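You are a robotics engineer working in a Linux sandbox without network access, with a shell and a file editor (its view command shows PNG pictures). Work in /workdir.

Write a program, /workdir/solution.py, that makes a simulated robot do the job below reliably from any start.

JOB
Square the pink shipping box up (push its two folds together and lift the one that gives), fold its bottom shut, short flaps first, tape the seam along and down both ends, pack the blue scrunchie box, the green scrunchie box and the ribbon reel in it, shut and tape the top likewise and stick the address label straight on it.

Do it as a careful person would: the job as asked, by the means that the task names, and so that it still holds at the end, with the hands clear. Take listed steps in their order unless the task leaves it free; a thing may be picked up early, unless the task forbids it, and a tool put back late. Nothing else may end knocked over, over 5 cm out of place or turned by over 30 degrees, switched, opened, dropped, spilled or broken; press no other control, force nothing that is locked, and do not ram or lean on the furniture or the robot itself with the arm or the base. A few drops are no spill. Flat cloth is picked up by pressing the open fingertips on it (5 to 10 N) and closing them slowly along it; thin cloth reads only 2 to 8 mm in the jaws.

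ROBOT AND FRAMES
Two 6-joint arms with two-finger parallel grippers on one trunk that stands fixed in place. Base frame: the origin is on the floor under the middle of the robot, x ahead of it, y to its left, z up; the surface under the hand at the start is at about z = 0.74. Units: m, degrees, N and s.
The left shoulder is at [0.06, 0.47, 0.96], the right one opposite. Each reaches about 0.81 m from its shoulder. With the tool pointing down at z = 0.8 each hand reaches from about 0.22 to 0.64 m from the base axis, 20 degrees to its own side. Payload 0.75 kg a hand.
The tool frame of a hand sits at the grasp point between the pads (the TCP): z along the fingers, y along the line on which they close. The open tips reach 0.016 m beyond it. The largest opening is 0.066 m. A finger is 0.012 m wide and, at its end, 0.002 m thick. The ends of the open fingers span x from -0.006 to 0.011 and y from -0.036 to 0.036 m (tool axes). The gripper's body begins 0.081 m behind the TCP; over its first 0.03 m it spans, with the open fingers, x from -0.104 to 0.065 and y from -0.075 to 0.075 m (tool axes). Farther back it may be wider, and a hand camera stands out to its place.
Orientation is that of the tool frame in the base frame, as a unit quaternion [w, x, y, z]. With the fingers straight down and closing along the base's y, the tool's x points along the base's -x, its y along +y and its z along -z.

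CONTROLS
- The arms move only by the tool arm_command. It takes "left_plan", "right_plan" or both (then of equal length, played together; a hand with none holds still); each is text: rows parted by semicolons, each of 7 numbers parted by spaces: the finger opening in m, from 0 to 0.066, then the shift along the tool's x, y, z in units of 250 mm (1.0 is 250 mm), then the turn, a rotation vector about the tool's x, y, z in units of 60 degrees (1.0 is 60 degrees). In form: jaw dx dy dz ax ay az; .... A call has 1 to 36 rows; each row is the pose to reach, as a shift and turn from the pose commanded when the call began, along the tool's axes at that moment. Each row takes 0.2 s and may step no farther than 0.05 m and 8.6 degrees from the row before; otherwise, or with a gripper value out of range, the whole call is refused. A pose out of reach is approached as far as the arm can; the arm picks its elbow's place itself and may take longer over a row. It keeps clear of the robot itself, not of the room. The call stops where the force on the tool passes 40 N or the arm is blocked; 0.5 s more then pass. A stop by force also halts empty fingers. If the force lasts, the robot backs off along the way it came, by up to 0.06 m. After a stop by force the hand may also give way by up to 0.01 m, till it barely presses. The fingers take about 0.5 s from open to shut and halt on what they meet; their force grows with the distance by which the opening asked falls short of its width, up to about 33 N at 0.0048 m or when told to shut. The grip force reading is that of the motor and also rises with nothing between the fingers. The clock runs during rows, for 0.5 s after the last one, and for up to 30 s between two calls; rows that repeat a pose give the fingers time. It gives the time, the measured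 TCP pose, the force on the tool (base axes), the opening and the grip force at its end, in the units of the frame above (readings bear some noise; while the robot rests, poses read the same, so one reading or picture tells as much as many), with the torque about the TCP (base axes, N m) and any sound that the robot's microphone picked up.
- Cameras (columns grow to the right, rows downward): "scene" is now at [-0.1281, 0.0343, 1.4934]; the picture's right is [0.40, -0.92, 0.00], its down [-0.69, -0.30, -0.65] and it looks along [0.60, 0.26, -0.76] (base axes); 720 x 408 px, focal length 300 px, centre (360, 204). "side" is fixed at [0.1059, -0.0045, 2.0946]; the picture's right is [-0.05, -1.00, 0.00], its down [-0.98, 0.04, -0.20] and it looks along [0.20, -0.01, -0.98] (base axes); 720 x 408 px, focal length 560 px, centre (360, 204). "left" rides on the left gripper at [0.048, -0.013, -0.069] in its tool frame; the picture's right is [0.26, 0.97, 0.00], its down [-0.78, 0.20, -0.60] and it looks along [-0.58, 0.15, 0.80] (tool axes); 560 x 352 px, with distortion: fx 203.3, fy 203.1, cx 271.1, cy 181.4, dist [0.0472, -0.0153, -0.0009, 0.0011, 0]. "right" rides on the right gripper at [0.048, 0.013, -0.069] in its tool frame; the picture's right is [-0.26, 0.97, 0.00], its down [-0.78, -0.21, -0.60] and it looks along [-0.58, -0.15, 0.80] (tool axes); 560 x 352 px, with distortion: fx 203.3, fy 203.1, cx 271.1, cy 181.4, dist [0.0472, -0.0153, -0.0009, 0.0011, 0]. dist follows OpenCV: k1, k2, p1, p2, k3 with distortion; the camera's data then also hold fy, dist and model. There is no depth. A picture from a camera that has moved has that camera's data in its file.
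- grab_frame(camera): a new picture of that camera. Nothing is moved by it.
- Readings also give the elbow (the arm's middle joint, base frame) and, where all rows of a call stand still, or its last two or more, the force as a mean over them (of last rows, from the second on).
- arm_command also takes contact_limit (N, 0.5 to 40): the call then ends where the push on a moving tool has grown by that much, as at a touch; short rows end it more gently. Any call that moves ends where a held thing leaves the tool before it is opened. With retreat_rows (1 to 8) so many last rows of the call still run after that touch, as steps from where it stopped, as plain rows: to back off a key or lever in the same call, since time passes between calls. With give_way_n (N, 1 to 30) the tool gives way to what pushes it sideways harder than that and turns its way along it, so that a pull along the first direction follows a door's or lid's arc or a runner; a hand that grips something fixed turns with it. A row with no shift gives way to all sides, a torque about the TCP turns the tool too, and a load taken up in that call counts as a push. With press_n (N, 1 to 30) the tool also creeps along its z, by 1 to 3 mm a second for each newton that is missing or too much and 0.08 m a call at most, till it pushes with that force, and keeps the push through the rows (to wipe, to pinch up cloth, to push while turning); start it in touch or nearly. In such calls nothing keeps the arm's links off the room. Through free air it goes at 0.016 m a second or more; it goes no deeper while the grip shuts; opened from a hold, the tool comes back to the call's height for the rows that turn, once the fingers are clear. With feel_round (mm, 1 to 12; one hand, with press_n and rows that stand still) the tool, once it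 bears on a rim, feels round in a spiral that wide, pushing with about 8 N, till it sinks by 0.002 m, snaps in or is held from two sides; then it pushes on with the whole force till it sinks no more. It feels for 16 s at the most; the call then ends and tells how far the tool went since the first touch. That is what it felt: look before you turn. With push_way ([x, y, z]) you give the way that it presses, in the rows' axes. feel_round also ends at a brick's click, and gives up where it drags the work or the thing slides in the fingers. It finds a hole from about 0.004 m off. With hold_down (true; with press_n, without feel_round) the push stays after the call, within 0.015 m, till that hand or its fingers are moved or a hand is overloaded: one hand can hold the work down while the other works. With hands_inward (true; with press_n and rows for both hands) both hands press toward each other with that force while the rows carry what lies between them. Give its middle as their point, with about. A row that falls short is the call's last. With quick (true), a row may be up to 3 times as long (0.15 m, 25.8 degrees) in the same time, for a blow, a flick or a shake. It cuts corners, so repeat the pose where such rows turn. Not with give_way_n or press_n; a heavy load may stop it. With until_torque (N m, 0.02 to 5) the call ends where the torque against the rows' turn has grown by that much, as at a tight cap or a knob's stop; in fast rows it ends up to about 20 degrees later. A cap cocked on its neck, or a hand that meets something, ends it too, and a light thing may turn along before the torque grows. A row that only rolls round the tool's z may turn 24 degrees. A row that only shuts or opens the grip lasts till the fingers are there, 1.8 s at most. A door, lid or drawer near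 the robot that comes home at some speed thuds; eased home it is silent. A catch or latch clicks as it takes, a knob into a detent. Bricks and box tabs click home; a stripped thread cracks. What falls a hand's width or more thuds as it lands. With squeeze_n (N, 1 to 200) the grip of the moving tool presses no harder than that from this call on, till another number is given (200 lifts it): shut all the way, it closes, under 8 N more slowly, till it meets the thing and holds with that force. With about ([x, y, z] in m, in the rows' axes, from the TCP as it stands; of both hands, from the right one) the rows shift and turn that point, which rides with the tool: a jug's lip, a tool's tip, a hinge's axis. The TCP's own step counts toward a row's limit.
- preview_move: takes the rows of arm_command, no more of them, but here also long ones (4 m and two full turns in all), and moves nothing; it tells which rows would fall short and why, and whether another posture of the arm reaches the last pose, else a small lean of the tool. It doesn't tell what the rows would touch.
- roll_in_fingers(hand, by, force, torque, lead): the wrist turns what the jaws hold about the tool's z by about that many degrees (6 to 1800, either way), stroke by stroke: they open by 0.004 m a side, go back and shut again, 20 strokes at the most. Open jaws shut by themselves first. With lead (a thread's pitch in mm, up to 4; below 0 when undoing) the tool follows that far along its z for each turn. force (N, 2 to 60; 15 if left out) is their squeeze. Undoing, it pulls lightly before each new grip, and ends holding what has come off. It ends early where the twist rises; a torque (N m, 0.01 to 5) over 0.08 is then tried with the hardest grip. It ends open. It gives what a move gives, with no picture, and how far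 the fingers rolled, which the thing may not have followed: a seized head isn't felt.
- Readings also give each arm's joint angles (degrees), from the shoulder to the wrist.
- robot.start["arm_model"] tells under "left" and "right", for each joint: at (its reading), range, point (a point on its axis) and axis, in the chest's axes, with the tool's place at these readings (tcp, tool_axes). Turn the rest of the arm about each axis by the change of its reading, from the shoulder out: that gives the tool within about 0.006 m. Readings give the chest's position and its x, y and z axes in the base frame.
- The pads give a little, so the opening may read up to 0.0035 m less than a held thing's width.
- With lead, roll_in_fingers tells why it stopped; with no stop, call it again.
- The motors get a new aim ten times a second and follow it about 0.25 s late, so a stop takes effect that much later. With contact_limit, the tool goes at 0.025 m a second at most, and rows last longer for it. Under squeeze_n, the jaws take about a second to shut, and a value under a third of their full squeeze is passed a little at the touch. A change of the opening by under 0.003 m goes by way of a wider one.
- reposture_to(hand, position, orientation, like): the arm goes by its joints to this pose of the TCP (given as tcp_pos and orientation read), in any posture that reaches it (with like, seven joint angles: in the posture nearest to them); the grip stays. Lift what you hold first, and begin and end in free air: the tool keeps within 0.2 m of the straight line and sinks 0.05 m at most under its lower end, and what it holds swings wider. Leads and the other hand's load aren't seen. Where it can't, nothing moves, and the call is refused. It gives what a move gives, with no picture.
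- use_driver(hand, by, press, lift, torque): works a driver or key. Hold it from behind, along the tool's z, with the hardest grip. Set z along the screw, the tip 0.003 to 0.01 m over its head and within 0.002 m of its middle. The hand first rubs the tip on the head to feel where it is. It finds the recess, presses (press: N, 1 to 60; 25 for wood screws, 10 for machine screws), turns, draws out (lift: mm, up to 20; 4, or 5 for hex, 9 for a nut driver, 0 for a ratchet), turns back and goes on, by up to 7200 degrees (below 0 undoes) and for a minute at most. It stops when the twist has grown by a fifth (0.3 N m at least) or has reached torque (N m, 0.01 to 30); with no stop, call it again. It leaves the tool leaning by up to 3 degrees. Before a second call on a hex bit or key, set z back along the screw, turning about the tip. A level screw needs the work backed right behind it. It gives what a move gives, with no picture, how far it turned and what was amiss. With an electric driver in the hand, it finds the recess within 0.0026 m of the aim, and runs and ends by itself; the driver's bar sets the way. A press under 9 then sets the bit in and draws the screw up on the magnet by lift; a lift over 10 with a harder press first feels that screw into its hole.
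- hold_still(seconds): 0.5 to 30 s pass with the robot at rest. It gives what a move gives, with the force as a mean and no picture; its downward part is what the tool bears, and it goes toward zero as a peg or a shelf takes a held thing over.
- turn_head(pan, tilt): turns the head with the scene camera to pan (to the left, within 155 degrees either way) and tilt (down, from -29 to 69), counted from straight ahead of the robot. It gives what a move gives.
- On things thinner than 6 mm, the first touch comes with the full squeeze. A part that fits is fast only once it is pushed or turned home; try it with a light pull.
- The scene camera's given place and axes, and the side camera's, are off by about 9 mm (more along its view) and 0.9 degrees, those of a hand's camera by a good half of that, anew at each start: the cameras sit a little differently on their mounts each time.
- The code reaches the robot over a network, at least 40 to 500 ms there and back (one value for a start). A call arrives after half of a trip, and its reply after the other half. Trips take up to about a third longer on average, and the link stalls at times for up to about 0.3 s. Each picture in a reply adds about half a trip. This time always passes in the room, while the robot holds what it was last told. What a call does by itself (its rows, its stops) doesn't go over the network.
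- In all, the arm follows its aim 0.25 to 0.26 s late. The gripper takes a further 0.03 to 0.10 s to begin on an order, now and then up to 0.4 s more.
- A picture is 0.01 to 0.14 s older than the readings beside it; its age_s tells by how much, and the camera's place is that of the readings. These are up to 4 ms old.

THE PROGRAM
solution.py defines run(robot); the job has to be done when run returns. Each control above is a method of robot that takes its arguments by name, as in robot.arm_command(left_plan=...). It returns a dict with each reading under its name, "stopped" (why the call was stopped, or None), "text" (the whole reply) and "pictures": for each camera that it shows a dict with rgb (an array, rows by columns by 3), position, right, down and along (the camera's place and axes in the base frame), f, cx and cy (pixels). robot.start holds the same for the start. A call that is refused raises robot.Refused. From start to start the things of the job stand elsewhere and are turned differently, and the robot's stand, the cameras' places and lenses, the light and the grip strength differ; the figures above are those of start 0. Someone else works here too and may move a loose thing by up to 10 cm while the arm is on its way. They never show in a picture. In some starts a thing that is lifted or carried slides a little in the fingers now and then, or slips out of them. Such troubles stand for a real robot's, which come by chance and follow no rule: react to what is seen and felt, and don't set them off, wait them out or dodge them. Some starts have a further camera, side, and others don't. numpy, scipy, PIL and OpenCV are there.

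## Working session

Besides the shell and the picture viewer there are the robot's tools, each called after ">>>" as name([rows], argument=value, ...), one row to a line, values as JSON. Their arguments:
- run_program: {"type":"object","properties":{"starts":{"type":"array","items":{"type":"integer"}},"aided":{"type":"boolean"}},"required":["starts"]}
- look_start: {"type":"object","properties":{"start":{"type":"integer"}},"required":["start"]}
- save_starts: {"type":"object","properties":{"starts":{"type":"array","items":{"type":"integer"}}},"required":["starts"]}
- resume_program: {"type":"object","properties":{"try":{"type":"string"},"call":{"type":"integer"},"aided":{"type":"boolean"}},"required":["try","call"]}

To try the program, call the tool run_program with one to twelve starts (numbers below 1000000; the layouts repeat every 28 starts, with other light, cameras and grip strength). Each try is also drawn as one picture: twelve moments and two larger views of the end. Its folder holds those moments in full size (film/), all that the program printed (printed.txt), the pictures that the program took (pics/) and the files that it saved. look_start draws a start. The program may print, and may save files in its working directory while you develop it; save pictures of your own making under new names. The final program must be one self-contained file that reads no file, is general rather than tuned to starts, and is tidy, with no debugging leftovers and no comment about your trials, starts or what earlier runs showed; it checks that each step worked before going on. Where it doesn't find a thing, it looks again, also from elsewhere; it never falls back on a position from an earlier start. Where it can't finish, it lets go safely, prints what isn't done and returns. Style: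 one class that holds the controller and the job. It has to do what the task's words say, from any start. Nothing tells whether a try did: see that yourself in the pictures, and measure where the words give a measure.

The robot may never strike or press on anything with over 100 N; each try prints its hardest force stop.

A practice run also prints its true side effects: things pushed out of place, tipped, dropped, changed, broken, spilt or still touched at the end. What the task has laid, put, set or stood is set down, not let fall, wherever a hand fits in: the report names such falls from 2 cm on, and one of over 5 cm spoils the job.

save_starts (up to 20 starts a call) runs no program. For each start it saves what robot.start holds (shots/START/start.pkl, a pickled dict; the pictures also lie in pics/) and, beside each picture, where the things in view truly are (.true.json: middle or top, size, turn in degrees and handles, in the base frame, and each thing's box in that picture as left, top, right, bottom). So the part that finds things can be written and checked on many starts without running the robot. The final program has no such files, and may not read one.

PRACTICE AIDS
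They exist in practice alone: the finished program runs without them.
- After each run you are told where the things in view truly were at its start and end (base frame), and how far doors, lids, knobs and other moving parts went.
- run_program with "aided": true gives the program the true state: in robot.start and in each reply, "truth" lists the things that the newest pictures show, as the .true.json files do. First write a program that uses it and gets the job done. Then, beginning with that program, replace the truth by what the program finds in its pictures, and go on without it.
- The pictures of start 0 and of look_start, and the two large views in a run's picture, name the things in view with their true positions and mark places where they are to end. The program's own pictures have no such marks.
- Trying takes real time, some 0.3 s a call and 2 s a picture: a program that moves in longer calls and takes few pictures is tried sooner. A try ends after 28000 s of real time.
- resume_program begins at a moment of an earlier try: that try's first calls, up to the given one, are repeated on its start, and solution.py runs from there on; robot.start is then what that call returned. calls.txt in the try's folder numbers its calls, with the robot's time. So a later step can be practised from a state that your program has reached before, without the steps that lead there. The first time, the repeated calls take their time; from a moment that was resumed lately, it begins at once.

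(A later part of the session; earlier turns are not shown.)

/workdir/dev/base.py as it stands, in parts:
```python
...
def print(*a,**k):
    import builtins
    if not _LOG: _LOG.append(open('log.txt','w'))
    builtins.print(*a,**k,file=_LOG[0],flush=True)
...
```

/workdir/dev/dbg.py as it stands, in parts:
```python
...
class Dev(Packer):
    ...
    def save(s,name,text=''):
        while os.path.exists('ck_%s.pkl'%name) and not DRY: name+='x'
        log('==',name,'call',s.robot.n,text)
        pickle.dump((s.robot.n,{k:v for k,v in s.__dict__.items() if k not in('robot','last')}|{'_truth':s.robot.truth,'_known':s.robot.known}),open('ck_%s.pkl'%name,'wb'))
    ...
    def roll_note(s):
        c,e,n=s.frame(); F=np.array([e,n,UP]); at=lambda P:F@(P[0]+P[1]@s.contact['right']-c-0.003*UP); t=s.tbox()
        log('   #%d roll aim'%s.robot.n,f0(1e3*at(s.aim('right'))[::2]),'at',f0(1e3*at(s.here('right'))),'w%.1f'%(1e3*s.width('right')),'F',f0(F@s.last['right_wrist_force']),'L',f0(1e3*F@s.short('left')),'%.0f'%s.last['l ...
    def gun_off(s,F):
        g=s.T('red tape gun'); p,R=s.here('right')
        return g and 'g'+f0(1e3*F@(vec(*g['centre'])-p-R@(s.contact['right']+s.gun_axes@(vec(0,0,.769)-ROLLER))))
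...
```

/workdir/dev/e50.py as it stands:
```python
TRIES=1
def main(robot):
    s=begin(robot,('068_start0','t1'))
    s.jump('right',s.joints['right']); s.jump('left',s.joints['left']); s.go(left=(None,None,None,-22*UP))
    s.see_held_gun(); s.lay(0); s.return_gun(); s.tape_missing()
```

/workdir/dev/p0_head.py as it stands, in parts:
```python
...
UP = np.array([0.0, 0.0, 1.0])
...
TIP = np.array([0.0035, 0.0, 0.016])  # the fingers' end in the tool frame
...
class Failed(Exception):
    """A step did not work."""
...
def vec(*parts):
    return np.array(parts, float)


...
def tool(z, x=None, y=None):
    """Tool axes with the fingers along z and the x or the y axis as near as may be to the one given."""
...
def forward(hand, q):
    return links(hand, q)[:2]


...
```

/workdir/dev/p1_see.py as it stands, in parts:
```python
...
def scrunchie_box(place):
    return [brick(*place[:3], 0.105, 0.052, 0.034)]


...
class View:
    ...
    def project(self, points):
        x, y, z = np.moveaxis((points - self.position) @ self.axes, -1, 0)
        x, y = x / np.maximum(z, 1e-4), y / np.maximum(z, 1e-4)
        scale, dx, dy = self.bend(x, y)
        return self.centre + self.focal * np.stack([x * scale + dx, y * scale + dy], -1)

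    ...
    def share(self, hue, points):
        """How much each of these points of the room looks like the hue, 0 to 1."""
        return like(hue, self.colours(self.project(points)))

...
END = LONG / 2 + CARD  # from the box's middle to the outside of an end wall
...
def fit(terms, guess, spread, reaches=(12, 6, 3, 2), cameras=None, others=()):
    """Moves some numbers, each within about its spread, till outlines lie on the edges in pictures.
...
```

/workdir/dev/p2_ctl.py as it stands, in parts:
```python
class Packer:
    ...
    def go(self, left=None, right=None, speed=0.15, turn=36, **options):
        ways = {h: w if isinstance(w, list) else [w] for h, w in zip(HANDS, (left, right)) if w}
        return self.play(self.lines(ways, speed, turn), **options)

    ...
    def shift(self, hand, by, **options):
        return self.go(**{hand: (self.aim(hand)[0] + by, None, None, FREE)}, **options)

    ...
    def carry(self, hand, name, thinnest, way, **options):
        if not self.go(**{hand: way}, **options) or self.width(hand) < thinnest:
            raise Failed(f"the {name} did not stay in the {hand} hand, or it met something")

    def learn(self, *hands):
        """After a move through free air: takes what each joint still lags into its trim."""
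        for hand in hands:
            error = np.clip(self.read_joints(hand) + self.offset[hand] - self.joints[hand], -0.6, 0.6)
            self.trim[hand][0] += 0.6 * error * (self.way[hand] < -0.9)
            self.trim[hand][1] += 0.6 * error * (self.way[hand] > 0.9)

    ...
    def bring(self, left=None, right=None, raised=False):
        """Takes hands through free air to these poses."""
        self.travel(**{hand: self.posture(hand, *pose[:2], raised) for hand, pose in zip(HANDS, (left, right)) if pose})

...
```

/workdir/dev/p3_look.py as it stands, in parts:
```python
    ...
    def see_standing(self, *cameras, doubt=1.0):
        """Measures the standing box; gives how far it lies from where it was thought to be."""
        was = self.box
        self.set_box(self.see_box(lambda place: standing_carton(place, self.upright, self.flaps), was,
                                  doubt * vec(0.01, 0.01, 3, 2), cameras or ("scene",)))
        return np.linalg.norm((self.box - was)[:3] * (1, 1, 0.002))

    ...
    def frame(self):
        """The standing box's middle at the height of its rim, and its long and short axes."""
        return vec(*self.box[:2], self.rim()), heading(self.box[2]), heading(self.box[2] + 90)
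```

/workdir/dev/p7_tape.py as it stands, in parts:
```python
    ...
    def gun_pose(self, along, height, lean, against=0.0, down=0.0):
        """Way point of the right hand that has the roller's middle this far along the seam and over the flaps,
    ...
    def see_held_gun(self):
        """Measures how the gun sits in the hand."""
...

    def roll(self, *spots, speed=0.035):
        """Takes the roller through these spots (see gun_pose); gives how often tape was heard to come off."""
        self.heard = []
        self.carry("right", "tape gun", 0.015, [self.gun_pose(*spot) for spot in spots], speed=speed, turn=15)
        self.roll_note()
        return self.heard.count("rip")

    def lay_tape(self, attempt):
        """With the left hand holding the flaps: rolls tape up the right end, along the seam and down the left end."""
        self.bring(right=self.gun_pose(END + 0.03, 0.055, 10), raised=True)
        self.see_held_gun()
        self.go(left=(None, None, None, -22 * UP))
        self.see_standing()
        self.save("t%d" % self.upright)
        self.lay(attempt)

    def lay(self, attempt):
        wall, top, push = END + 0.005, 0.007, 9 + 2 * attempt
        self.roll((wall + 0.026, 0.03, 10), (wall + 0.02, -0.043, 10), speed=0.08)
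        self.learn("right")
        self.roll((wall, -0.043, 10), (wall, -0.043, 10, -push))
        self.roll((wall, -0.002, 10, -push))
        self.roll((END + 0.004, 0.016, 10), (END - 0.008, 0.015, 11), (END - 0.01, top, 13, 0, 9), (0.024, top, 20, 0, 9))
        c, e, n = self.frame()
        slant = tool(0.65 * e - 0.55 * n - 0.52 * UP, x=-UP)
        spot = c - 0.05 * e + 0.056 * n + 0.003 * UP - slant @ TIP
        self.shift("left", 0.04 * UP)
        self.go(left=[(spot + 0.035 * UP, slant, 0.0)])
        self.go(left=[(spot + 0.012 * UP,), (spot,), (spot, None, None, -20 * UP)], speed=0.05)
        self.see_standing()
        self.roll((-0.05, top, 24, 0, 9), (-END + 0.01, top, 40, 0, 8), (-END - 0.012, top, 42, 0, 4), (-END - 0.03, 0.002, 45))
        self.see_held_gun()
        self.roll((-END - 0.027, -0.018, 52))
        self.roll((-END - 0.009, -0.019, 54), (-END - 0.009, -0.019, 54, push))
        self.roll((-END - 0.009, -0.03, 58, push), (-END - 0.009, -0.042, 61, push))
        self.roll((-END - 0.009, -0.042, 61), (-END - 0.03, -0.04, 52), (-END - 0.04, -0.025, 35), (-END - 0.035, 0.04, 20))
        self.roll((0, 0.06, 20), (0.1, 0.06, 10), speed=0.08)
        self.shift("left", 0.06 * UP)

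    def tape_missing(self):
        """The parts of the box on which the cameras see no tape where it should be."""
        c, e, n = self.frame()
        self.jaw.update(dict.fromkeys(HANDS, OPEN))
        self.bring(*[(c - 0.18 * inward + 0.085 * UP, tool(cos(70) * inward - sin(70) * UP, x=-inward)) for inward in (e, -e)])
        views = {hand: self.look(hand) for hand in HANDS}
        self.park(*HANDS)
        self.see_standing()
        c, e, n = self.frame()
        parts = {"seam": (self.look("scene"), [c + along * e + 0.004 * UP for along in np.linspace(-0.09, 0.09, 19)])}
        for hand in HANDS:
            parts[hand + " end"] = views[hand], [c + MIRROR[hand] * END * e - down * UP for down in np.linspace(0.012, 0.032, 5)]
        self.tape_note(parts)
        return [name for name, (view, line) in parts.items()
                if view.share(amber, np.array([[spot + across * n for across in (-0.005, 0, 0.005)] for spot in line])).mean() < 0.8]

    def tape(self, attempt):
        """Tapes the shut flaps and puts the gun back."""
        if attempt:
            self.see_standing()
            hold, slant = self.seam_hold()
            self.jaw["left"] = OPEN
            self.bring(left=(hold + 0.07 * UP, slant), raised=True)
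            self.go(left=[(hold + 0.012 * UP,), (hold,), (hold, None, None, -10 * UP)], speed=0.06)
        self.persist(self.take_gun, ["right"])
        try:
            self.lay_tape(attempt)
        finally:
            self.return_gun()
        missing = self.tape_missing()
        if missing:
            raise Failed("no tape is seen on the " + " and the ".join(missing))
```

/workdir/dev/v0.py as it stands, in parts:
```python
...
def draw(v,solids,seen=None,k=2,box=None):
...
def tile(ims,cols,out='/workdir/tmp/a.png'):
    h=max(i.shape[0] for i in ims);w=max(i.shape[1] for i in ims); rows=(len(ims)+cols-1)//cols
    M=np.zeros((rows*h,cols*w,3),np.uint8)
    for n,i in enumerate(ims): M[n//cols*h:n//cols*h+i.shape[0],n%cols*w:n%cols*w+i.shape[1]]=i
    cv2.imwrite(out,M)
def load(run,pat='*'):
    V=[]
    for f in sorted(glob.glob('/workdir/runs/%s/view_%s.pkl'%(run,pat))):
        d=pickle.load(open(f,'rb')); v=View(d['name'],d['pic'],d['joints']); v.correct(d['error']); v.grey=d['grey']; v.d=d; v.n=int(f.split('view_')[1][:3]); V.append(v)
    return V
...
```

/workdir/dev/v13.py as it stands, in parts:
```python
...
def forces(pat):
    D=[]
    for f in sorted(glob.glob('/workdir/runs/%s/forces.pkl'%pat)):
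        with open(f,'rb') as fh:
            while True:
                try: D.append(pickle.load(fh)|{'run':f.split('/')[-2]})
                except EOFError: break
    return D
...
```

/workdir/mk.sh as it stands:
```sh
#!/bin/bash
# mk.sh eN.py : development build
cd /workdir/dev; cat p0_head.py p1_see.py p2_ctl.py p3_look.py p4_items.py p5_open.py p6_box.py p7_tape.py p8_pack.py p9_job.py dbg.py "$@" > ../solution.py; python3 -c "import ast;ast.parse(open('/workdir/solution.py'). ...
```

>>> resume_program(try="068_start0", call=251, aided=true)

```text
start 0: the program ran to its end; ended at 718 s after 30 calls; force stops 0; side effects: none; picture: runs/081_start0/film.png
truly, at the start (base frame, m): pink shipping box middle [0.386, -0.09, 0.742], turned -88.0 degrees; scrunchie box middle [0.313, 0.212, 0.757], turned 85.0 degrees; pink shipping box inside top [0.344, -0.091, 0.818], turned -88.0 degrees; scrunchie box middle [0.499, 0.237, 0.757], turned 128.0 degrees; ribbon reel middle [0.44, 0.104, 0.753], turned -57.0 degrees; address label middle [0.59, 0.163, 0.816], turned -96.0 degrees; pink shipping box left bottom flap middle [0.302, -0.063, 0.748], turned to 0.0 degrees (shut 90.0, open 0.0); pink shipping box left wall middle [0.385, -0.06, 0.748], turned to 2.0 degrees (shut 90.0, open 0.0); pink shipping box front bottom flap middle [0.299, -0.093, 0.742], turned to 0.0 degrees (shut 90.0, open 0.0); pink shipping box left top flap middle [0.467, -0.057, 0.748], turned to 0.0 degrees (shut 90.0, open 0.0); pink shipping box front top flap middle [0.472, -0.087, 0.742], turned to 0.0 degrees (shut 90.0, open 0.0); pink shipping box back wall middle [0.391, -0.239, 0.751], turned to 178.0 degrees (shut 90.0, open 0.0); pink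 shipping box back bottom flap middle [0.305, -0.243, 0.751], turned to 0.0 degrees (shut 90.0, open 0.0); pink shipping box back top flap middle [0.477, -0.236, 0.751], turned to 0.0 degrees (shut 90.0, open 0.0); label feeder middle [0.643, 0.157, 0.777], turned -96.0 degrees
truly, at the end (base frame, m): pink shipping box middle [0.42, -0.15, 0.79], turned -66.0 degrees; address label middle [0.59, 0.163, 0.816], turned -96.0 degrees; pink shipping box right top flap middle [0.378, -0.246, 0.834], turned to 90.0 degrees (shut 90.0, open 0.0); pink shipping box back top flap middle [0.315, -0.2, 0.838], turned to 90.1 degrees (shut 90.0, open 0.0); pink shipping box right wall middle [0.394, -0.28, 0.79], turned to 89.1 degrees (shut 90.0, open 0.0); pink shipping box back wall middle [0.281, -0.216, 0.79], turned to 90.9 degrees (shut 90.0, open 0.0); pink shipping box front top flap middle [0.385, -0.166, 0.838], turned to 90.3 degrees (shut 90.0, open 0.0); red tape gun middle [0.442, -0.441, 0.769], turned 14.0 degrees; pink shipping box left top flap middle [0.322, -0.12, 0.834], turned to 90.0 degrees (shut 90.0, open 0.0); yellow rag middle [0.544, 0.608, 0.863], its own corners [[0.454, 0.68, 0.863], [0.472, 0.523, 0.863], [0.628, 0.538, 0.866], [0.611, 0.694, 0.863]], 100% lying open; small gear middle [0.367, -0.672, 0.762], turned -90.0 degrees; thrust collar middle [0.287, -0.692, 0.745], turned -90.0 degrees; pink shipping box left wall middle [0.306, -0.086, 0.79], turned to 89.1 degrees (shut 90.0, open 0.0)
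truly, parts that move: pink shipping box left bottom flap turns from 90 (shut) to 0 (open) degrees: 0 at the start, 0 to 0 on the way, 0 at the end; pink shipping box left wall turns from 90 (shut) to 0 (open) degrees: 2 at the start, 2 to 89.1 on the way, 89.1 at the end; pink shipping box front bottom flap turns from 90 (shut) to 0 (open) degrees: 0 at the start, 0 to 0 on the way, 0 at the end; pink shipping box left top flap turns from 90 (shut) to 0 (open) degrees: 0 at the start, 0 to 90 on the way, 90 at the end; pink shipping box front top flap turns from 90 (shut) to 0 (open) degrees: 0 at the start, 0 to 90.3 on the way, 90.3 at the end; pink shipping box back wall turns from 90 (shut) to 0 (open) degrees: 178 at the start, 90.9 to 178 on the way, 90.9 at the end; pink shipping box back bottom flap turns from 90 (shut) to 0 (open) degrees: 0 at the start, 0 to 0 on the way, 0 at the end; pink shipping box back top flap turns from 90 (shut) to 0 (open) degrees: 0 at the start, 0 to 90.3 on the way, 90.1 at the end
```

```bash
cd /workdir; sed 's/roll aim//; s/rip/r/g' runs/081*/log.txt | cut -c1-135
```

```text
   gun slip 0.8 [-3 0 0 -1 2] ag [71 55] model-true [-2 7 -7] fit-true [-1 7 -2] tilt 92
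   #296  [134 -43] at [130 -4 -46] w21.8 F [-0 0 1] L [1 3 1] 14 box [2 -8] -67 g[1 -7 2] 
   #297  [114 -43] at [110 -2 -44] w22.0 F [7 -8 -4] L [1 3 1] 14 box [2 -8] -67 g[2 -7 2] r
   #298  [114 -2] at [106 1 -2] w22.2 F [7 1 -9] L [1 3 1] 12 box [2 -8] -67 g[3 -6 3] r
   #299  [24 7] at [28 0 5] w23.5 F [7 -5 -0] L [1 3 1] 13 box [2 -8] -67 g[5 -4 4] r r
   #303 box [0.354 -0.174] [-66.2 89.6] ag [85] BOX [0.417 -0.147 0.790] yaw -67.0 tilt 90 Bt=90.3 Ft=90.3 Lt=90 Rt=90 Lw=89.1
   #304  [-138 2] at [-140 -2 -2] w22.0 F [16 -7 -5] L [1 3 4] 19 box [-1 -8] -67 g[2 -2 0] r r r r
   gun slip 0.1 [-1 -1 2 -2 3] ag [68 82] model-true [1 2 -5] fit-true [2 4 -0] tilt 91
   #306  [-135 -18] at [-138 -2 -23] w22.0 F [18 -8 -5] L [1 3 4] 19 box [-1 -8] -67 g[-2 -4 0] 
   #307 >> heard: snap, r
   #307  [-117 -19] at [-126 -1 -25] w22.0 F [-20 5 -7] L [1 3 4] 18 box [2 -8] -66 g[-2 -5 -1] snap r
   #308  [-117 -42] at [-121 -1 -47] w22.0 F [9 -7 -1] L [1 3 3] 19 box [5 -7] -66 g[-3 -4 -2] r r
   #309  [-143 40] at [-146 1 37] w22.0 F [-13 8 -3] L [1 3 4] 19 box [5 -7] -66 g[-3 -6 2] 
   #310 >> heard: snap
   #310  [100 60] at [98 0 57] w22.0 F [-4 10 -1] L [1 3 4] 19 box [5 -7] -66 g[-1 -9 3] snap
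   #320 box [0.356 -0.178] [-65.3 90.2] ag [88] BOX [0.420 -0.150 0.790] yaw -66.0 tilt 90 Bt=90.1 Ft=90.3 Lt=90 Rt=90 Lw=89.1
   tape seam 0019999999999999999 left end 89999 right end 65666
```

```bash
cd /workdir/dev; cat > tp.py <<'E'
from v0 import *
ims=[]
for run in sys.argv[1:]:
    V=load(run); i=[k for k,v in enumerate(V) if v.name=='left' and k+1<len(V) and V[k+1].name=='right' and k+3<len(V) and V[k+2].name=='scene' and V[k+3].name=='scene']
    for k in i:
        for v in (V[k],V[k+1],V[k+3]):
            b=v.d['box']; c=v.project(vec(*b[:2],0.82)); r=(110 if v.name!='scene' else 60); x0,y0=int(max(c[0]-r,0)),int(max(c[1]-r,0))
            im=np.clip(v.rgb[y0:y0+2*r,x0:x0+2*r,::-1],0,255).astype(np.uint8); ims.append(cv2.resize(im,None,fx=130/r,fy=130/r,interpolation=cv2.INTER_CUBIC))
tile(ims,6 if len(ims)>3 else 3)
E
python3 tp.py 081_start0 068_start0
```

```text
Traceback (most recent call last):
  File "/workdir/dev/tp.py", line 7, in <module>
    b=v.d['box']; c=v.project(vec(*b[:2],0.82)); r=(110 if v.name!='scene' else 60); x0,y0=int(max(c[0]-r,0)),int(max(c[1]-r,0))
                                   ~^^^^
TypeError: 'NoneType' object is not subscriptable
```

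View /workdir/tmp/a.png

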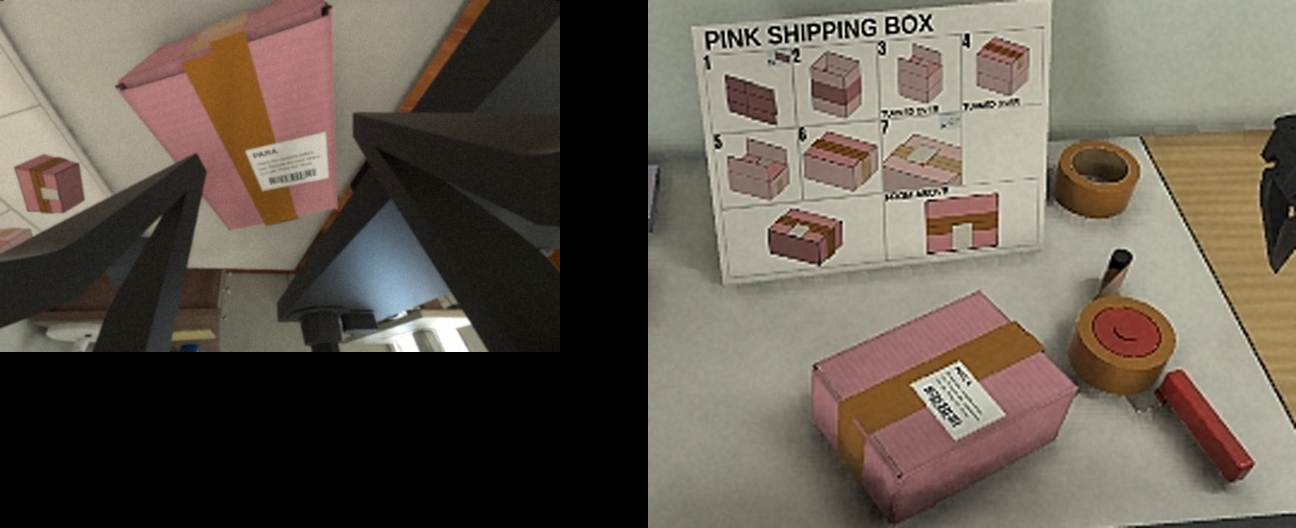

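```bash
cd /workdir/dev; sed -i "s/if v.name=='left' and k+1/if v.d['box'] is not None and v.name=='left' and k+1/" tp.py; python3 tp.py 081_start0 068_start0
```

```text
(no output)
```

View /workdir/tmp/a.png

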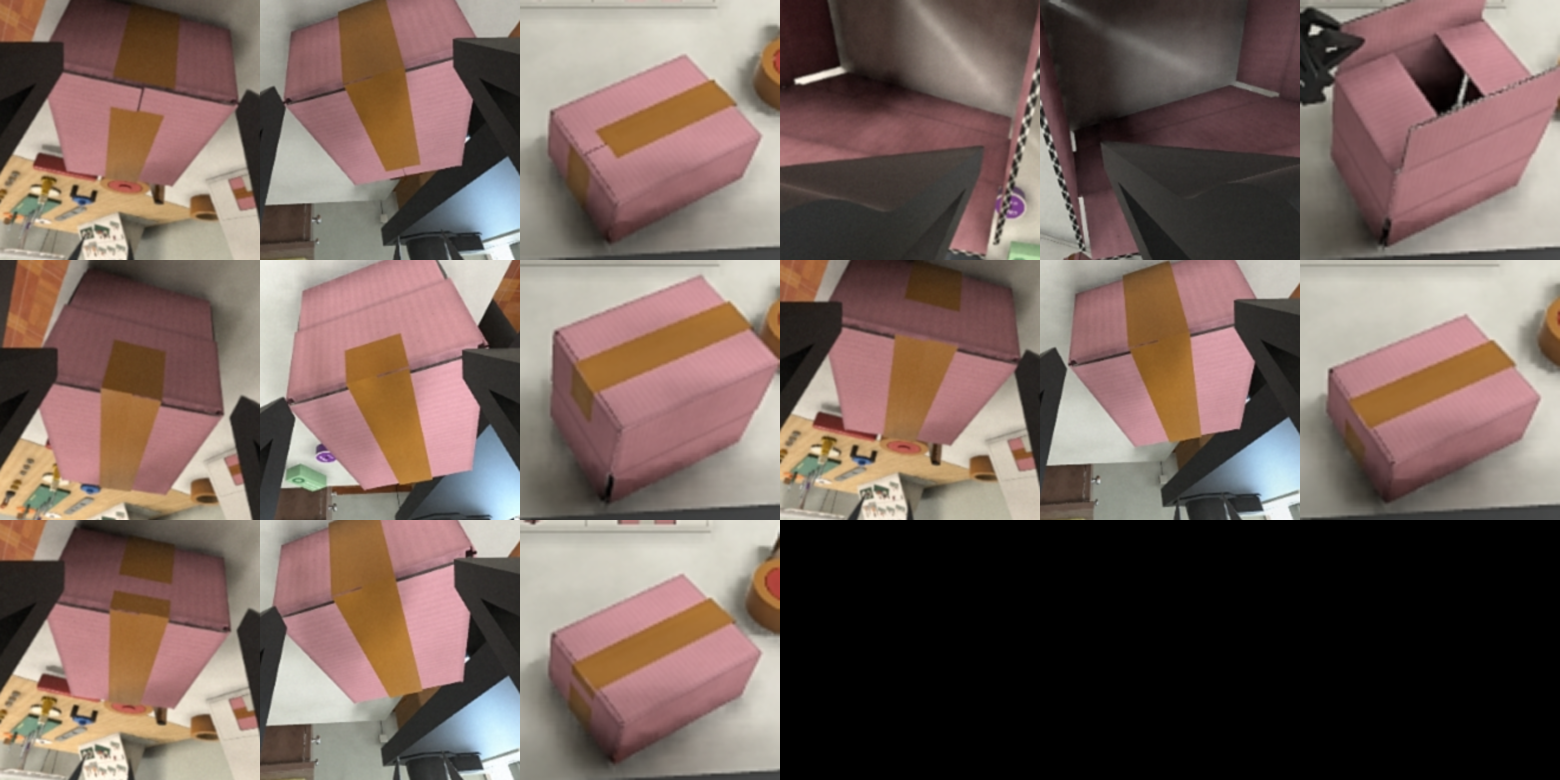

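```bash
cd /workdir/dev; python3 - <<'E'
s=open('p7_tape.py').read()
s=s.replace("""        self.roll((-0.05, top, 24, 0, 9), (-END + 0.01, top, 40, 0, 8), (-END - 0.012, top, 42, 0, 4), (-END - 0.03, 0.002, 45))
        self.see_held_gun()
        self.roll((-END - 0.027, -0.018, 52))
        self.roll((-END - 0.009, -0.019, 54), (-END - 0.009, -0.019, 54, push))
        self.roll((-END - 0.009, -0.03, 58, push), (-END - 0.009, -0.042, 61, push))
        self.roll((-END - 0.009, -0.042, 61), (-END - 0.03, -0.04, 52), (-END - 0.04, -0.025, 35), (-END - 0.035, 0.04, 20))
""","""        self.roll((-0.02, top - 0.002, 22, 0, 9))
        self.roll((-0.06, top - 0.003, 25, 0, 9))
        self.roll((-END + 0.004, top - 0.004, 28, 0, 9))
        self.roll((-END - 0.012, top - 0.002, 28, 0, 4), (-END - 0.03, 0.006, 32), (-END - 0.028, -0.004, 48), (-END - 0.026, -0.015, 52))
        self.roll((-END - 0.007, -0.016, 54), (-END - 0.007, -0.016, 54, push))
        self.roll((-END - 0.007, -0.028, 58, push), (-END - 0.007, -0.04, 61, push))
        self.roll((-END - 0.009, -0.04, 61), (-END - 0.03, -0.038, 52), (-END - 0.04, -0.025, 35), (-END - 0.035, 0.04, 20))
""")
open('p7_tape.py','w').write(s)
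E
../mk.sh e50.py; W=0.002 python3 dry.py 0 068_start0 t1; grep -a TIGHT ../tmp/dry/log.txt
```

```text
JOINT JUMP left [ 65.  34.  97.  -0. -23.   2.] [ 61.  36.  93. -28. -22.  24.]
JOINT JUMP left [ 61.  36.  93. -28. -22.  24.] [ 57.  37.  90. -55. -24.  45.]
dry ok, t 69
TIGHT right platform -45 [0.414 -0.462 0.767] ['return_gun', 'main', 'run', '<module>']
```

>>> resume_program(try="068_start0", call=251, aided=true)

```text
start 0: the program ran to its end; ended at 719 s after 31 calls; force stops 0; side effects: none; picture: runs/082_start0/film.png
truly, at the start (base frame, m): pink shipping box middle [0.386, -0.09, 0.742], turned -88.0 degrees; scrunchie box middle [0.313, 0.212, 0.757], turned 85.0 degrees; pink shipping box inside top [0.344, -0.091, 0.818], turned -88.0 degrees; scrunchie box middle [0.499, 0.237, 0.757], turned 128.0 degrees; ribbon reel middle [0.44, 0.104, 0.753], turned -57.0 degrees; address label middle [0.59, 0.163, 0.816], turned -96.0 degrees; pink shipping box left bottom flap middle [0.302, -0.063, 0.748], turned to 0.0 degrees (shut 90.0, open 0.0); pink shipping box left wall middle [0.385, -0.06, 0.748], turned to 2.0 degrees (shut 90.0, open 0.0); pink shipping box front bottom flap middle [0.299, -0.093, 0.742], turned to 0.0 degrees (shut 90.0, open 0.0); pink shipping box left top flap middle [0.467, -0.057, 0.748], turned to 0.0 degrees (shut 90.0, open 0.0); pink shipping box front top flap middle [0.472, -0.087, 0.742], turned to 0.0 degrees (shut 90.0, open 0.0); pink shipping box back wall middle [0.391, -0.239, 0.751], turned to 178.0 degrees (shut 90.0, open 0.0); pink shipping box back bottom flap middle [0.305, -0.243, 0.751], turned to 0.0 degrees (shut 90.0, open 0.0); pink shipping box back top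 flap middle [0.477, -0.236, 0.751], turned to 0.0 degrees (shut 90.0, open 0.0); label feeder middle [0.643, 0.157, 0.777], turned -96.0 degrees
truly, at the end (base frame, m): pink shipping box middle [0.422, -0.153, 0.79], turned -65.0 degrees; address label middle [0.59, 0.163, 0.816], turned -96.0 degrees; pink shipping box right top flap middle [0.382, -0.249, 0.834], turned to 90.0 degrees (shut 90.0, open 0.0); pink shipping box back top flap middle [0.319, -0.205, 0.838], turned to 90.1 degrees (shut 90.0, open 0.0); pink shipping box right wall middle [0.399, -0.284, 0.79], turned to 89.1 degrees (shut 90.0, open 0.0); pink shipping box back wall middle [0.284, -0.221, 0.79], turned to 90.9 degrees (shut 90.0, open 0.0); pink shipping box front top flap middle [0.388, -0.17, 0.838], turned to 90.3 degrees (shut 90.0, open 0.0); red tape gun middle [0.442, -0.442, 0.769], turned 13.0 degrees; pink shipping box left top flap middle [0.324, -0.125, 0.834], turned to 90.0 degrees (shut 90.0, open 0.0); yellow rag middle [0.544, 0.608, 0.863], its own corners [[0.454, 0.68, 0.863], [0.472, 0.523, 0.863], [0.628, 0.538, 0.866], [0.611, 0.694, 0.863]], 100% lying open; small gear middle [0.367, -0.672, 0.762], turned -90.0 degrees; pink shipping box left wall middle [0.307, -0.091, 0.79], turned to 89.1 degrees (shut 90.0, open 0.0); thrust collar middle [0.287, -0.692, 0.745], turned -90.0 degrees
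truly, parts that move: pink shipping box left bottom flap turns from 90 (shut) to 0 (open) degrees: 0 at the start, 0 to 0 on the way, 0 at the end; pink shipping box left wall turns from 90 (shut) to 0 (open) degrees: 2 at the start, 2 to 89.1 on the way, 89.1 at the end; pink shipping box front bottom flap turns from 90 (shut) to 0 (open) degrees: 0 at the start, 0 to 0 on the way, 0 at the end; pink shipping box left top flap turns from 90 (shut) to 0 (open) degrees: 0 at the start, 0 to 90 on the way, 90 at the end; pink shipping box front top flap turns from 90 (shut) to 0 (open) degrees: 0 at the start, 0 to 90.3 on the way, 90.3 at the end; pink shipping box back wall turns from 90 (shut) to 0 (open) degrees: 178 at the start, 90.9 to 178 on the way, 90.9 at the end; pink shipping box back bottom flap turns from 90 (shut) to 0 (open) degrees: 0 at the start, 0 to 0 on the way, 0 at the end; pink shipping box back top flap turns from 90 (shut) to 0 (open) degrees: 0 at the start, 0 to 90.3 on the way, 90.1 at the end
```

```bash
cd /workdir; sed 's/roll aim//; s/rip/r/g' runs/082*/log.txt | cut -c1-135
```

```text
   gun slip 0.8 [-3 0 0 -1 2] ag [71 50] model-true [-2 7 -7] fit-true [-1 7 -2] tilt 92
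   #296  [134 -43] at [130 -3 -46] w21.8 F [0 1 1] L [1 2 1] 13 box [2 -8] -67 g[1 -6 3] 
   #297  [114 -43] at [110 -2 -44] w22.0 F [6 -7 -4] L [1 2 1] 13 box [2 -8] -67 g[2 -6 2] r
   #298  [114 -2] at [106 0 -3] w22.2 F [5 2 -9] L [1 2 1] 13 box [2 -8] -67 g[2 -6 3] r
   #299  [24 7] at [30 -1 6] w23.3 F [7 -5 -0] L [1 2 1] 13 box [2 -8] -67 g[5 -5 4] r r
   #303 box [0.354 -0.174] [-66.2 89.6] ag [87] BOX [0.417 -0.147 0.790] yaw -67.0 tilt 90 Bt=90.3 Ft=90.3 Lt=90 Rt=90 Lw=89.1
   #304  [-20 5] at [-15 -1 5] w23.3 F [8 -4 0] L [1 3 4] 19 box [-1 -8] -67 g[4 -4 4] r r
   #305  [-60 4] at [-59 0 4] w23.3 F [9 -5 0] L [1 3 4] 19 box [-1 -8] -67 g[4 -4 4] r
   #306  [-104 3] at [-102 1 2] w23.3 F [10 -5 1] L [1 3 4] 18 box [-1 -8] -67 g[4 -2 4] r r
   #307  [-134 -15] at [-138 -3 -21] w22.0 F [15 -6 -3] L [1 3 4] 18 box [-1 -8] -67 g[1 -3 -0] r
   #308  [-115 -16] at [-121 -3 -22] w22.0 F [-20 6 -8] L [2 3 4] 18 box [10 -6] -65 g[1 -3 -1] r
   #309  [-115 -40] at [-120 -2 -47] w22.0 F [2 -4 -2] L [2 3 4] 18 box [10 -6] -65 g[2 -3 -1] r r
   #310  [-143 40] at [-147 1 39] w22.0 F [-12 8 -2] L [2 3 4] 18 box [10 -6] -65 g[1 -4 -1] 
   #311 >> heard: snap
   #311  [100 60] at [98 1 60] w22.0 F [-4 10 -1] L [2 3 4] 20 box [10 -6] -65 g[2 -7 -1] snap
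   #321 box [0.359 -0.182] [-64.2 90.2] ag [89] BOX [0.422 -0.153 0.790] yaw -65.0 tilt 90 Bt=90.1 Ft=90.3 Lt=90 Rt=90 Lw=89.1
   tape seam 9999999999999999999 left end 98999 right end 66666
```

```bash
cd /workdir/dev; python3 - <<'E'
s=open('p7_tape.py').read()
a=s.index("    def roll("); b=s.index("    def tape_missing(")
s=s[:a]+'''    def roll(self, *spots, speed=0.035):
        """Takes the roller through these spots (see gun_pose)."""
        self.carry("right", "tape gun", 0.015, [self.gun_pose(*spot) for spot in spots], speed=speed, turn=15)
        self.roll_note()

    def lay_tape(self, attempt):
        """With the left hand holding the flaps: rolls tape up the right end, along the seam and down the left end.
        True if it went on in one piece."""
        wall, top, push = END + 0.005 - 0.002 * attempt, 0.006 - 0.001 * attempt, 9
        self.bring(right=self.gun_pose(END + 0.03, 0.055, 10), raised=True)
        self.see_held_gun()
        self.go(left=(None, None, None, -22 * UP))
        self.see_standing()
        self.save("t%d" % self.upright)
        self.roll((END + 0.031, 0.03, 10), (END + 0.025, -0.045, 10), speed=0.08)
        self.learn("right")
        self.roll((wall, -0.045, 10), (wall, -0.045, 10, -push), (wall, -0.002, 10, -push))
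        self.heard = []
        self.roll((END + 0.004, 0.016, 10), (END - 0.008, 0.015, 11), (END - 0.01, top + 0.001, 13, 0, push), (0.024, top, 20, 0, push))
        c, e, n = self.frame()
        slant = tool(0.65 * e - 0.55 * n - 0.52 * UP, x=-UP)
        spot = c - 0.05 * e + 0.056 * n + 0.003 * UP - slant @ TIP
        self.shift("left", 0.04 * UP)
        self.go(left=[(spot + 0.035 * UP, slant, 0.0)])
        self.go(left=[(spot + 0.012 * UP,), (spot,), (spot, None, None, -20 * UP)], speed=0.05)
        self.see_standing()
        self.roll((-0.06, top - 0.002, 25, 0, push), (-END + 0.004, top - 0.003, 28, 0, push))
        self.roll((-END - 0.012, top - 0.001, 28, 0, 4), (-END - 0.03, 0.006, 32), (-END - 0.028, -0.004, 48), (-END - 0.027, -0.016, 52))
        self.roll((-wall - 0.005, -0.017, 54), (-wall - 0.005, -0.017, 54, push))
        whole = "snap" not in self.heard
        self.roll((-wall - 0.003, -0.03, 58, push), (-wall - 0.002, -0.044, 61, push))
        self.roll((-wall - 0.005, -0.044, 61), (-END - 0.03, -0.04, 52), (-END - 0.04, -0.025, 35), (-END - 0.035, 0.04, 20))
        self.roll((0, 0.06, 20), (0.1, 0.06, 10), speed=0.08)
        self.shift("left", 0.06 * UP)
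        return whole

'''+s[b:]
s=s.replace("""        return [name for name, (view, line) in parts.items()
                if view.share(amber, np.array([[spot + across * n for across in (-0.005, 0, 0.005)] for spot in line])).mean() < 0.8]
""","""        return [name for name, (view, line) in parts.items()
                if np.mean([view.share(amber, spot + np.outer((-0.005, 0, 0.005), n)).mean() > 0.3 for spot in line]) < 0.9]
""")
s=s.replace("            self.lay_tape(attempt)\n","            whole = self.lay_tape(attempt)\n")
s+='''        if not whole:
            raise Failed("the tape tore on the way")
'''
open('p7_tape.py','w').write(s)
s=open('dbg.py').read()
s=s.replace("s.gun_off(F),' '.join(s.heard))","s.gun_off(F),' '.join(re.findall(r'heard:(.*)',s.last['text'])).replace('rip,','r').replace('rip','r'))")
open('dbg.py','w').write(s)
E
cat p4_items.py; grep -a -A14 "== s7" ../runs/068_start20/log.txt | cut -c1-170; grep -a "ERR\|remove" ../runs/068_start20/log.txt | head -4
```

```text
    # ------------------------------------------------------------------ the things to pack

    def item_grip(self, name, place, side, hold, tilt):
        """Pose of a hand that holds an item across, leans over toward the bearing side and tilts across that."""
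        m, (lean, off) = heading(side), hold
        R = turned(tilt * m) @ tool(-cos(lean) * UP - sin(lean) * m, x=m)
        tip = vec(*place[:2], 0.753) if name == "reel" else vec(*place[:2], 0.76 - 0.00025 * abs(tilt)) - off * m
        return tip - R @ TIP, R

    def item_grips(self, hand, name, place, holds, least=0.004):
        """The grips (side, hold, tilt) with which a hand can take an item at a place, each after its merit, best first."""
        found = []
        for side, hold in product(range(0, 360, 30) if name == "reel" else (place[2], place[2] + 180), holds):
            for tilt in (0,) if name == "reel" else (0, -7, 7, -15, 15):
                p, R = self.item_grip(name, place, side, hold, tilt)
                room = self.fits(hand, [(p, R), (p + 0.06 * UP, R)], jaw=OPEN, ignore=(name, "table"), stretch=0.585)
                if room > least:
                    twist = abs(self.posture(hand, p, R)[5])
                    found.append((min(room, 0.02) - 2e-5 * twist - 1e-3 * HOLDS.index(hold) - 3e-4 * abs(tilt), (side, hold, tilt)))
                if room > 0.012:
                    break
        return sorted(found, reverse=True)

    def in_the_way(self, name, place):
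        """Whether an item lies where the box is worked on, or where the left hand cannot take it for packing."""
        corners = brick(*footprint(name, place)[0][:5], 0)
        return np.any((corners[:, 1] < 0.05) & (corners[:, 0] < 0.54)) or not self.item_grips("left", name, place, [PACKING])

    def free_spots(self, name, low):
        """Free places for an item on the table to the left of y = low, those that leave most room for others first."""
        near, left = self.edges
        spots = []
        for x, y, yaw in product(np.arange(near + 0.032, 0.5, 0.012), np.arange(low + 0.028, left - 0.025, 0.012),
                                 [0] if name == "reel" else (0, 90, 45, 135)):
            _, _, _, length, width, _ = footprint(name, vec(x, y, yaw))[0]
            rim = np.array([(u * length, v * width, 0) for u, v in product((-0.5, -0.25, 0, 0.25, 0.5), (-0.5, 0, 0.5))])
            rim = vec(x, y, 0.745) + rim @ rz(yaw).T
            gap = min(gap_to(wall, rim).min() for other, walls in self.walls.items() if other not in (name, "table") for wall in walls)
            if gap > 0.015 and rim[:, 0].min() > near + 0.004 and low < rim[:, 1].min() and rim[:, 1].max() < left - 0.008:
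                spots.append((rim[:, 0].max() - 0.6 * min(rim[:, 1].min(), low + 0.07) - 0.5 * min(gap, 0.04), x, y, yaw))
        return [vec(*spot[1:]) for spot in sorted(spots)]

    def plan_removal(self, name, low):
        """A hand, a grip, and a place left of y = low with the grip there; the right hand only brings an item nearer to the left."""
        was = self.things[name]
        settled = [other for other in ITEMS if other != name and other in self.things and not self.in_the_way(other, self.things[other])]
        hand = "left" if self.item_grips("left", name, was, HOLDS, -0.005) else "right"
        spots = self.free_spots(name, low if hand == "left" else -0.06)
        options = []
        for merit, grip in self.item_grips(hand, name, was, HOLDS, -0.005)[:3]:
            for spot in spots:
                ends = self.item_grips(hand, name, spot, grip[1:2])
                later = ends and self.item_grips("left", name, spot, [PACKING])
                if later:
                    self.put_on_map(name, spot)
                    if not any(self.in_the_way(other, self.things[other]) for other in settled):
                        worth = min(merit, 0.006) + min(ends[0][0], later[0][0], 0.006) - 1e-4 * abs(later[0][1][2])
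                        options.append((worth, -len(options), (hand, grip, spot, ends[0][1])))
                    self.put_on_map(name, was)
                    if options and options[-1][0] == min(merit, 0.006) + 0.006:
                        break
        return max(options)[2] if options else None

    def take_item(self, hand, name, grip):
        """Takes an item and lifts it a little."""
        seen = self.things[name]
        p, R = self.item_grip(name, seen, *grip)
        self.jaw[hand] = OPEN
        self.bring(**{hand: (p + 0.06 * UP, R)})
        if not self.confirm(name, self.look(hand)) or np.linalg.norm(self.things[name][:2] - seen[:2]) > 0.015:
            raise Failed(f"the {name} is no longer where it was")
        side = grip[0] + (0 if name == "reel" else wrap(self.things[name][2] - grip[0], 180))
        p, R = self.item_grip(name, self.things[name], side, *grip[1:])
        self.move(hand, p + 0.03 * UP, R, speed=0.08)
        self.learn(hand)
        if not self.move(hand, p, speed=0.05) or self.short(hand)[2] > 0.005 or not self.clasp(hand, 0.03, 0.06):
            self.go(**{hand: [(None, None, OPEN)] * 2 + [(p + 0.06 * UP,)]})
            raise Failed(f"the fingers missed the {name}")
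        level = self.item_grip(name, self.things[name], side, grip[1], 0)
        body = brick(*footprint(name, self.things[name])[0][:5], 0.034)
        self.carried[hand] = 0.04, TIP, (body - level[0]) @ level[1]
        del self.things[name], self.walls[name]
        self.carry(hand, name, 0.02, [(p + 0.05 * UP,)], speed=0.08)

    def remove(self, name, hand, grip, spot, end_grip):
        self.take_item(hand, name, grip)
        p, R = self.item_grip(name, spot, *end_grip)
        p = p + 0.0006 * abs(end_grip[2]) * UP
        self.bring(**{hand: (p + 0.05 * UP, R)})
        self.carry(hand, name, 0.02, [(p + 0.012 * UP,), (p + 0.0005 * UP,)], speed=0.05)
        self.grip(hand, OPEN)
        self.carried[hand] = None
        self.shift(hand, 0.06 * UP, speed=0.1)
        self.put_on_map(name, spot)
        if hand == "right":
            self.park(hand)

    def clear_table(self):
        """Moves the things to pack out of the way, to where the left hand can take them later."""
        moved = set()
        for _ in range(6):
            names = [name for name in ITEMS if name not in moved and self.in_the_way(name, self.things[name])]
            names.sort(key=lambda name: (name == "reel", -self.things[name][1]))
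            plans = ((name, self.plan_removal(name, low)) for low in (0.054, 0.03) for name in names)
            name, plan = next(((name, plan) for name, plan in plans if plan), (None, None))
            if not plan:
                return
            self.remove(name, *plan)
            if plan[0] == "left":
                moved.add(name)
   ERR flat box [-2 -2] -0.3 | blue box [4 -8] 0.1 | green box [4 -2] 0.1 | reel [4 -3] 0.0 | gun [-2 -1] 2.6 | label [1 -5] -1.1
remove blue box [0.517 0.275 -1.885] left ((0, 0), 0) [0.332 0.178 0.000] t113
FAILED #44 t126 the blue box is no longer where it was take_item:1070 < remove:1085 < remove:1819
remove blue box [0.517 0.275 -1.881] left ((0, 0), 0) [0.332 0.178 0.000] t133
```

```bash
cd /workdir/dev; cut -c1-200 ../runs/068_start20/log.txt; python3 - <<'E'
from v0 import *
V=[v for v in load('068_start20') if v.n>=41]; ims=[]
for v in V:
    t=[x for x in v.d['truth'] if x['name']=='scrunchie box']; print(v.n,v.name,[(x['centre'],x['yaw'],x['tilt']) for x in t], v.d['things'].get('blue box'))
    if v.name!='scene': ims.append(draw(v,scrunchie_box(v.d['things']['blue box']),k=1))
ims.append(draw(V[0],None,k=2,box=(100,60,380,236)))
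tile(ims,3)
E
```

```text
== s1 call 41 measuring the table t113
   ERR flat box [-2 -2] -0.3 | blue box [4 -8] 0.1 | green box [4 -2] 0.1 | reel [4 -3] 0.0 | gun [-2 -1] 2.6 | label [1 -5] -1.1
remove blue box [0.517 0.275 -1.885] left ((0, 0), 0) [0.332 0.178 0.000] t113
confirm blue box False
FAILED #44 t126 the blue box is no longer where it was take_item:1070 < remove:1085 < remove:1819
remove blue box [0.517 0.275 -1.881] left ((0, 0), 0) [0.332 0.178 0.000] t133
FAILED #53 t144 the fingers missed the blue box take_item:1077 < remove:1085 < remove:1819
CRASH Failed('the fingers missed the blue box') take_item:1077 < remove:1085 < remove:1819 < clear_table:1107 < open_flat:1215 < logged:1848 < persist:1721 < persist:1853 < do:1857 < main:1891 < run:1
41 scene [([0.513, 0.283, 0.757], 178.0, 0), ([0.328, 0.097, 0.757], 159.0, 0)] [ 0.51  0.27 -1.85]
42 scene [([0.513, 0.283, 0.757], 178.0, 0), ([0.328, 0.097, 0.757], 159.0, 0)] [ 0.52  0.28 -1.93]
44 left [([0.513, 0.283, 0.757], 178.0, 0), ([0.328, 0.097, 0.757], 159.0, 0)] [ 0.52  0.28 -1.89]
48 scene [([0.513, 0.283, 0.757], 178.0, 0), ([0.328, 0.097, 0.757], 159.0, 0)] [ 0.52  0.28 -2.75]
50 left [([0.513, 0.283, 0.757], 178.0, 0), ([0.328, 0.097, 0.757], 159.0, 0)] [ 0.52  0.28 -1.88]
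```

View /workdir/tmp/a.png

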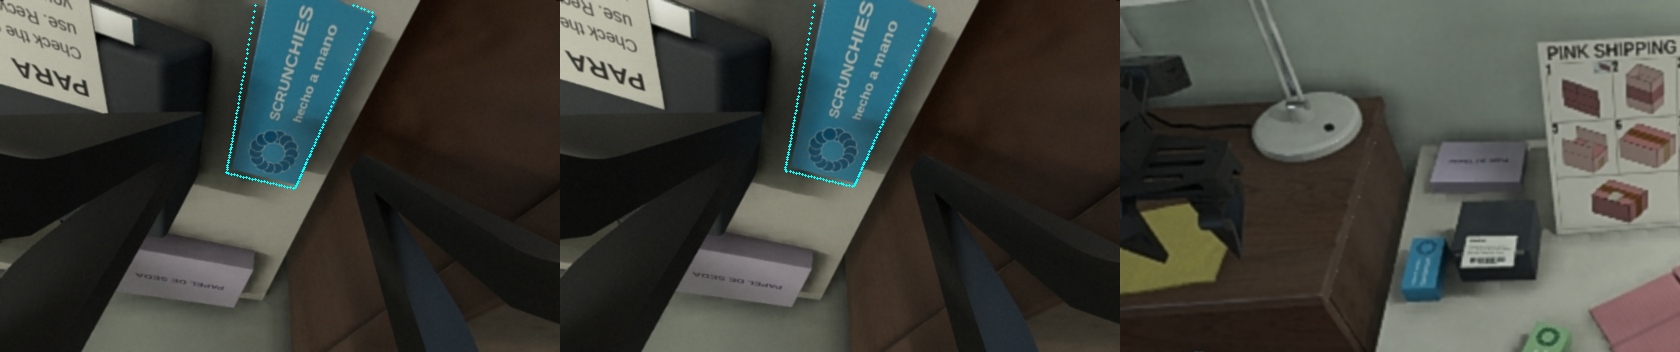

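```bash
cd /workdir/dev; python3 - <<'E'
from v0 import *
f=open('../runs/068_start20/forces.pkl','rb'); L=[]
while True:
    try: L.append(pickle.load(f))
    except EOFError: break
for d in L:
    if d['n']>=49 and d['h']=='left':
        a=forward('left',d['aim']); b=forward('left',d['q']+d['off']); print(d['n'],d['ok'],(a[0]*1e3).round(),((b[0]-a[0])*1e3).round(),d['F'],d['w'])
n,d=pickle.load(open('../runs/068_start20/ck_s1.pkl','rb')); print(d['edges'],d['walls']['dresser'],d['walls']['label'])
print([(k,t['centre'],t.get('size')) for k,t in d['_known'].items() if 'dresser' in k or 'drawer' in k or 'feeder' in k])
V=[v for v in load('068_start20') if v.n in(44,50)]
for v in V:
    print(fit([(v,blue,scrunchie_box)],v.d['things']['blue box'],(0.01,0.01,6),(16,8,4,2)))
E
sed -n 40,60p ../runs/068_start20/calls.txt | cut -c1-150 | tail -14
```

```text
49 True [520. 275. 836.] [0. 0. 0.] [-11.5, 4.6, 0.9] 0.066
51 True [517. 277. 806.] [-1.  1. -2.] [2.0, -1.0, 2.7] 0.066
52 True [517. 277. 776.] [3. 3. 8.] [-3.4, 5.4, 14.1] 0.0651
53 True [517. 277. 836.] [ 2. -0.  2.] [0.0, 0.6, -6.0] 0.066
55 True [517. 277. 926.] [ 1. -0.  2.] [0.2, 0.4, -5.5] 0.066
56 True [ 270.  370. 1080.] [ 1. -1.  1.] [8.2, -2.1, 3.3] 0.066
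(np.float64(0.22800000000000006), np.float64(0.33600000000000024)) [(0.76, np.float64(0.7660000000000002), 0, 0.8, 0.8, 0.865), (0.84, np.float64(0.7960000000000003), 0, 0.8, 0.8, 1.33)] [(np.float64(0.5422853244350038), np.float64(0.16136241373454233), np.float64(-4.082678269799757), 0.118, 0.12, 0.816), (np.float64(0.49041728210274693), np.float64(0.16506460019921587), np.float64(-4.082678269799757), 0.06, 0.076, 0.817)]
[('label feeder', [0.542, 0.167, 0.777], [0.12, 0.118, 0.075])]
(array([ 0.52,  0.28, -2.75]), array([0.  , 0.  , 0.28]), array([0.24]))
(array([ 0.51,  0.28, -2.72]), array([0.  , 0.  , 0.26]), array([0.38]))
43 126.0 s arm_command
44 126.3 s grab_frame
45 126.8 s grab_frame
46 128.9 s arm_command
47 133.1 s arm_command
48 133.4 s grab_frame
49 139.2 s arm_command
50 139.5 s grab_frame
51 140.9 s arm_command
52 142.5 s arm_command
53 144.3 s arm_command
54 144.6 s grab_frame
55 146.7 s arm_command
56 150.9 s arm_command
```

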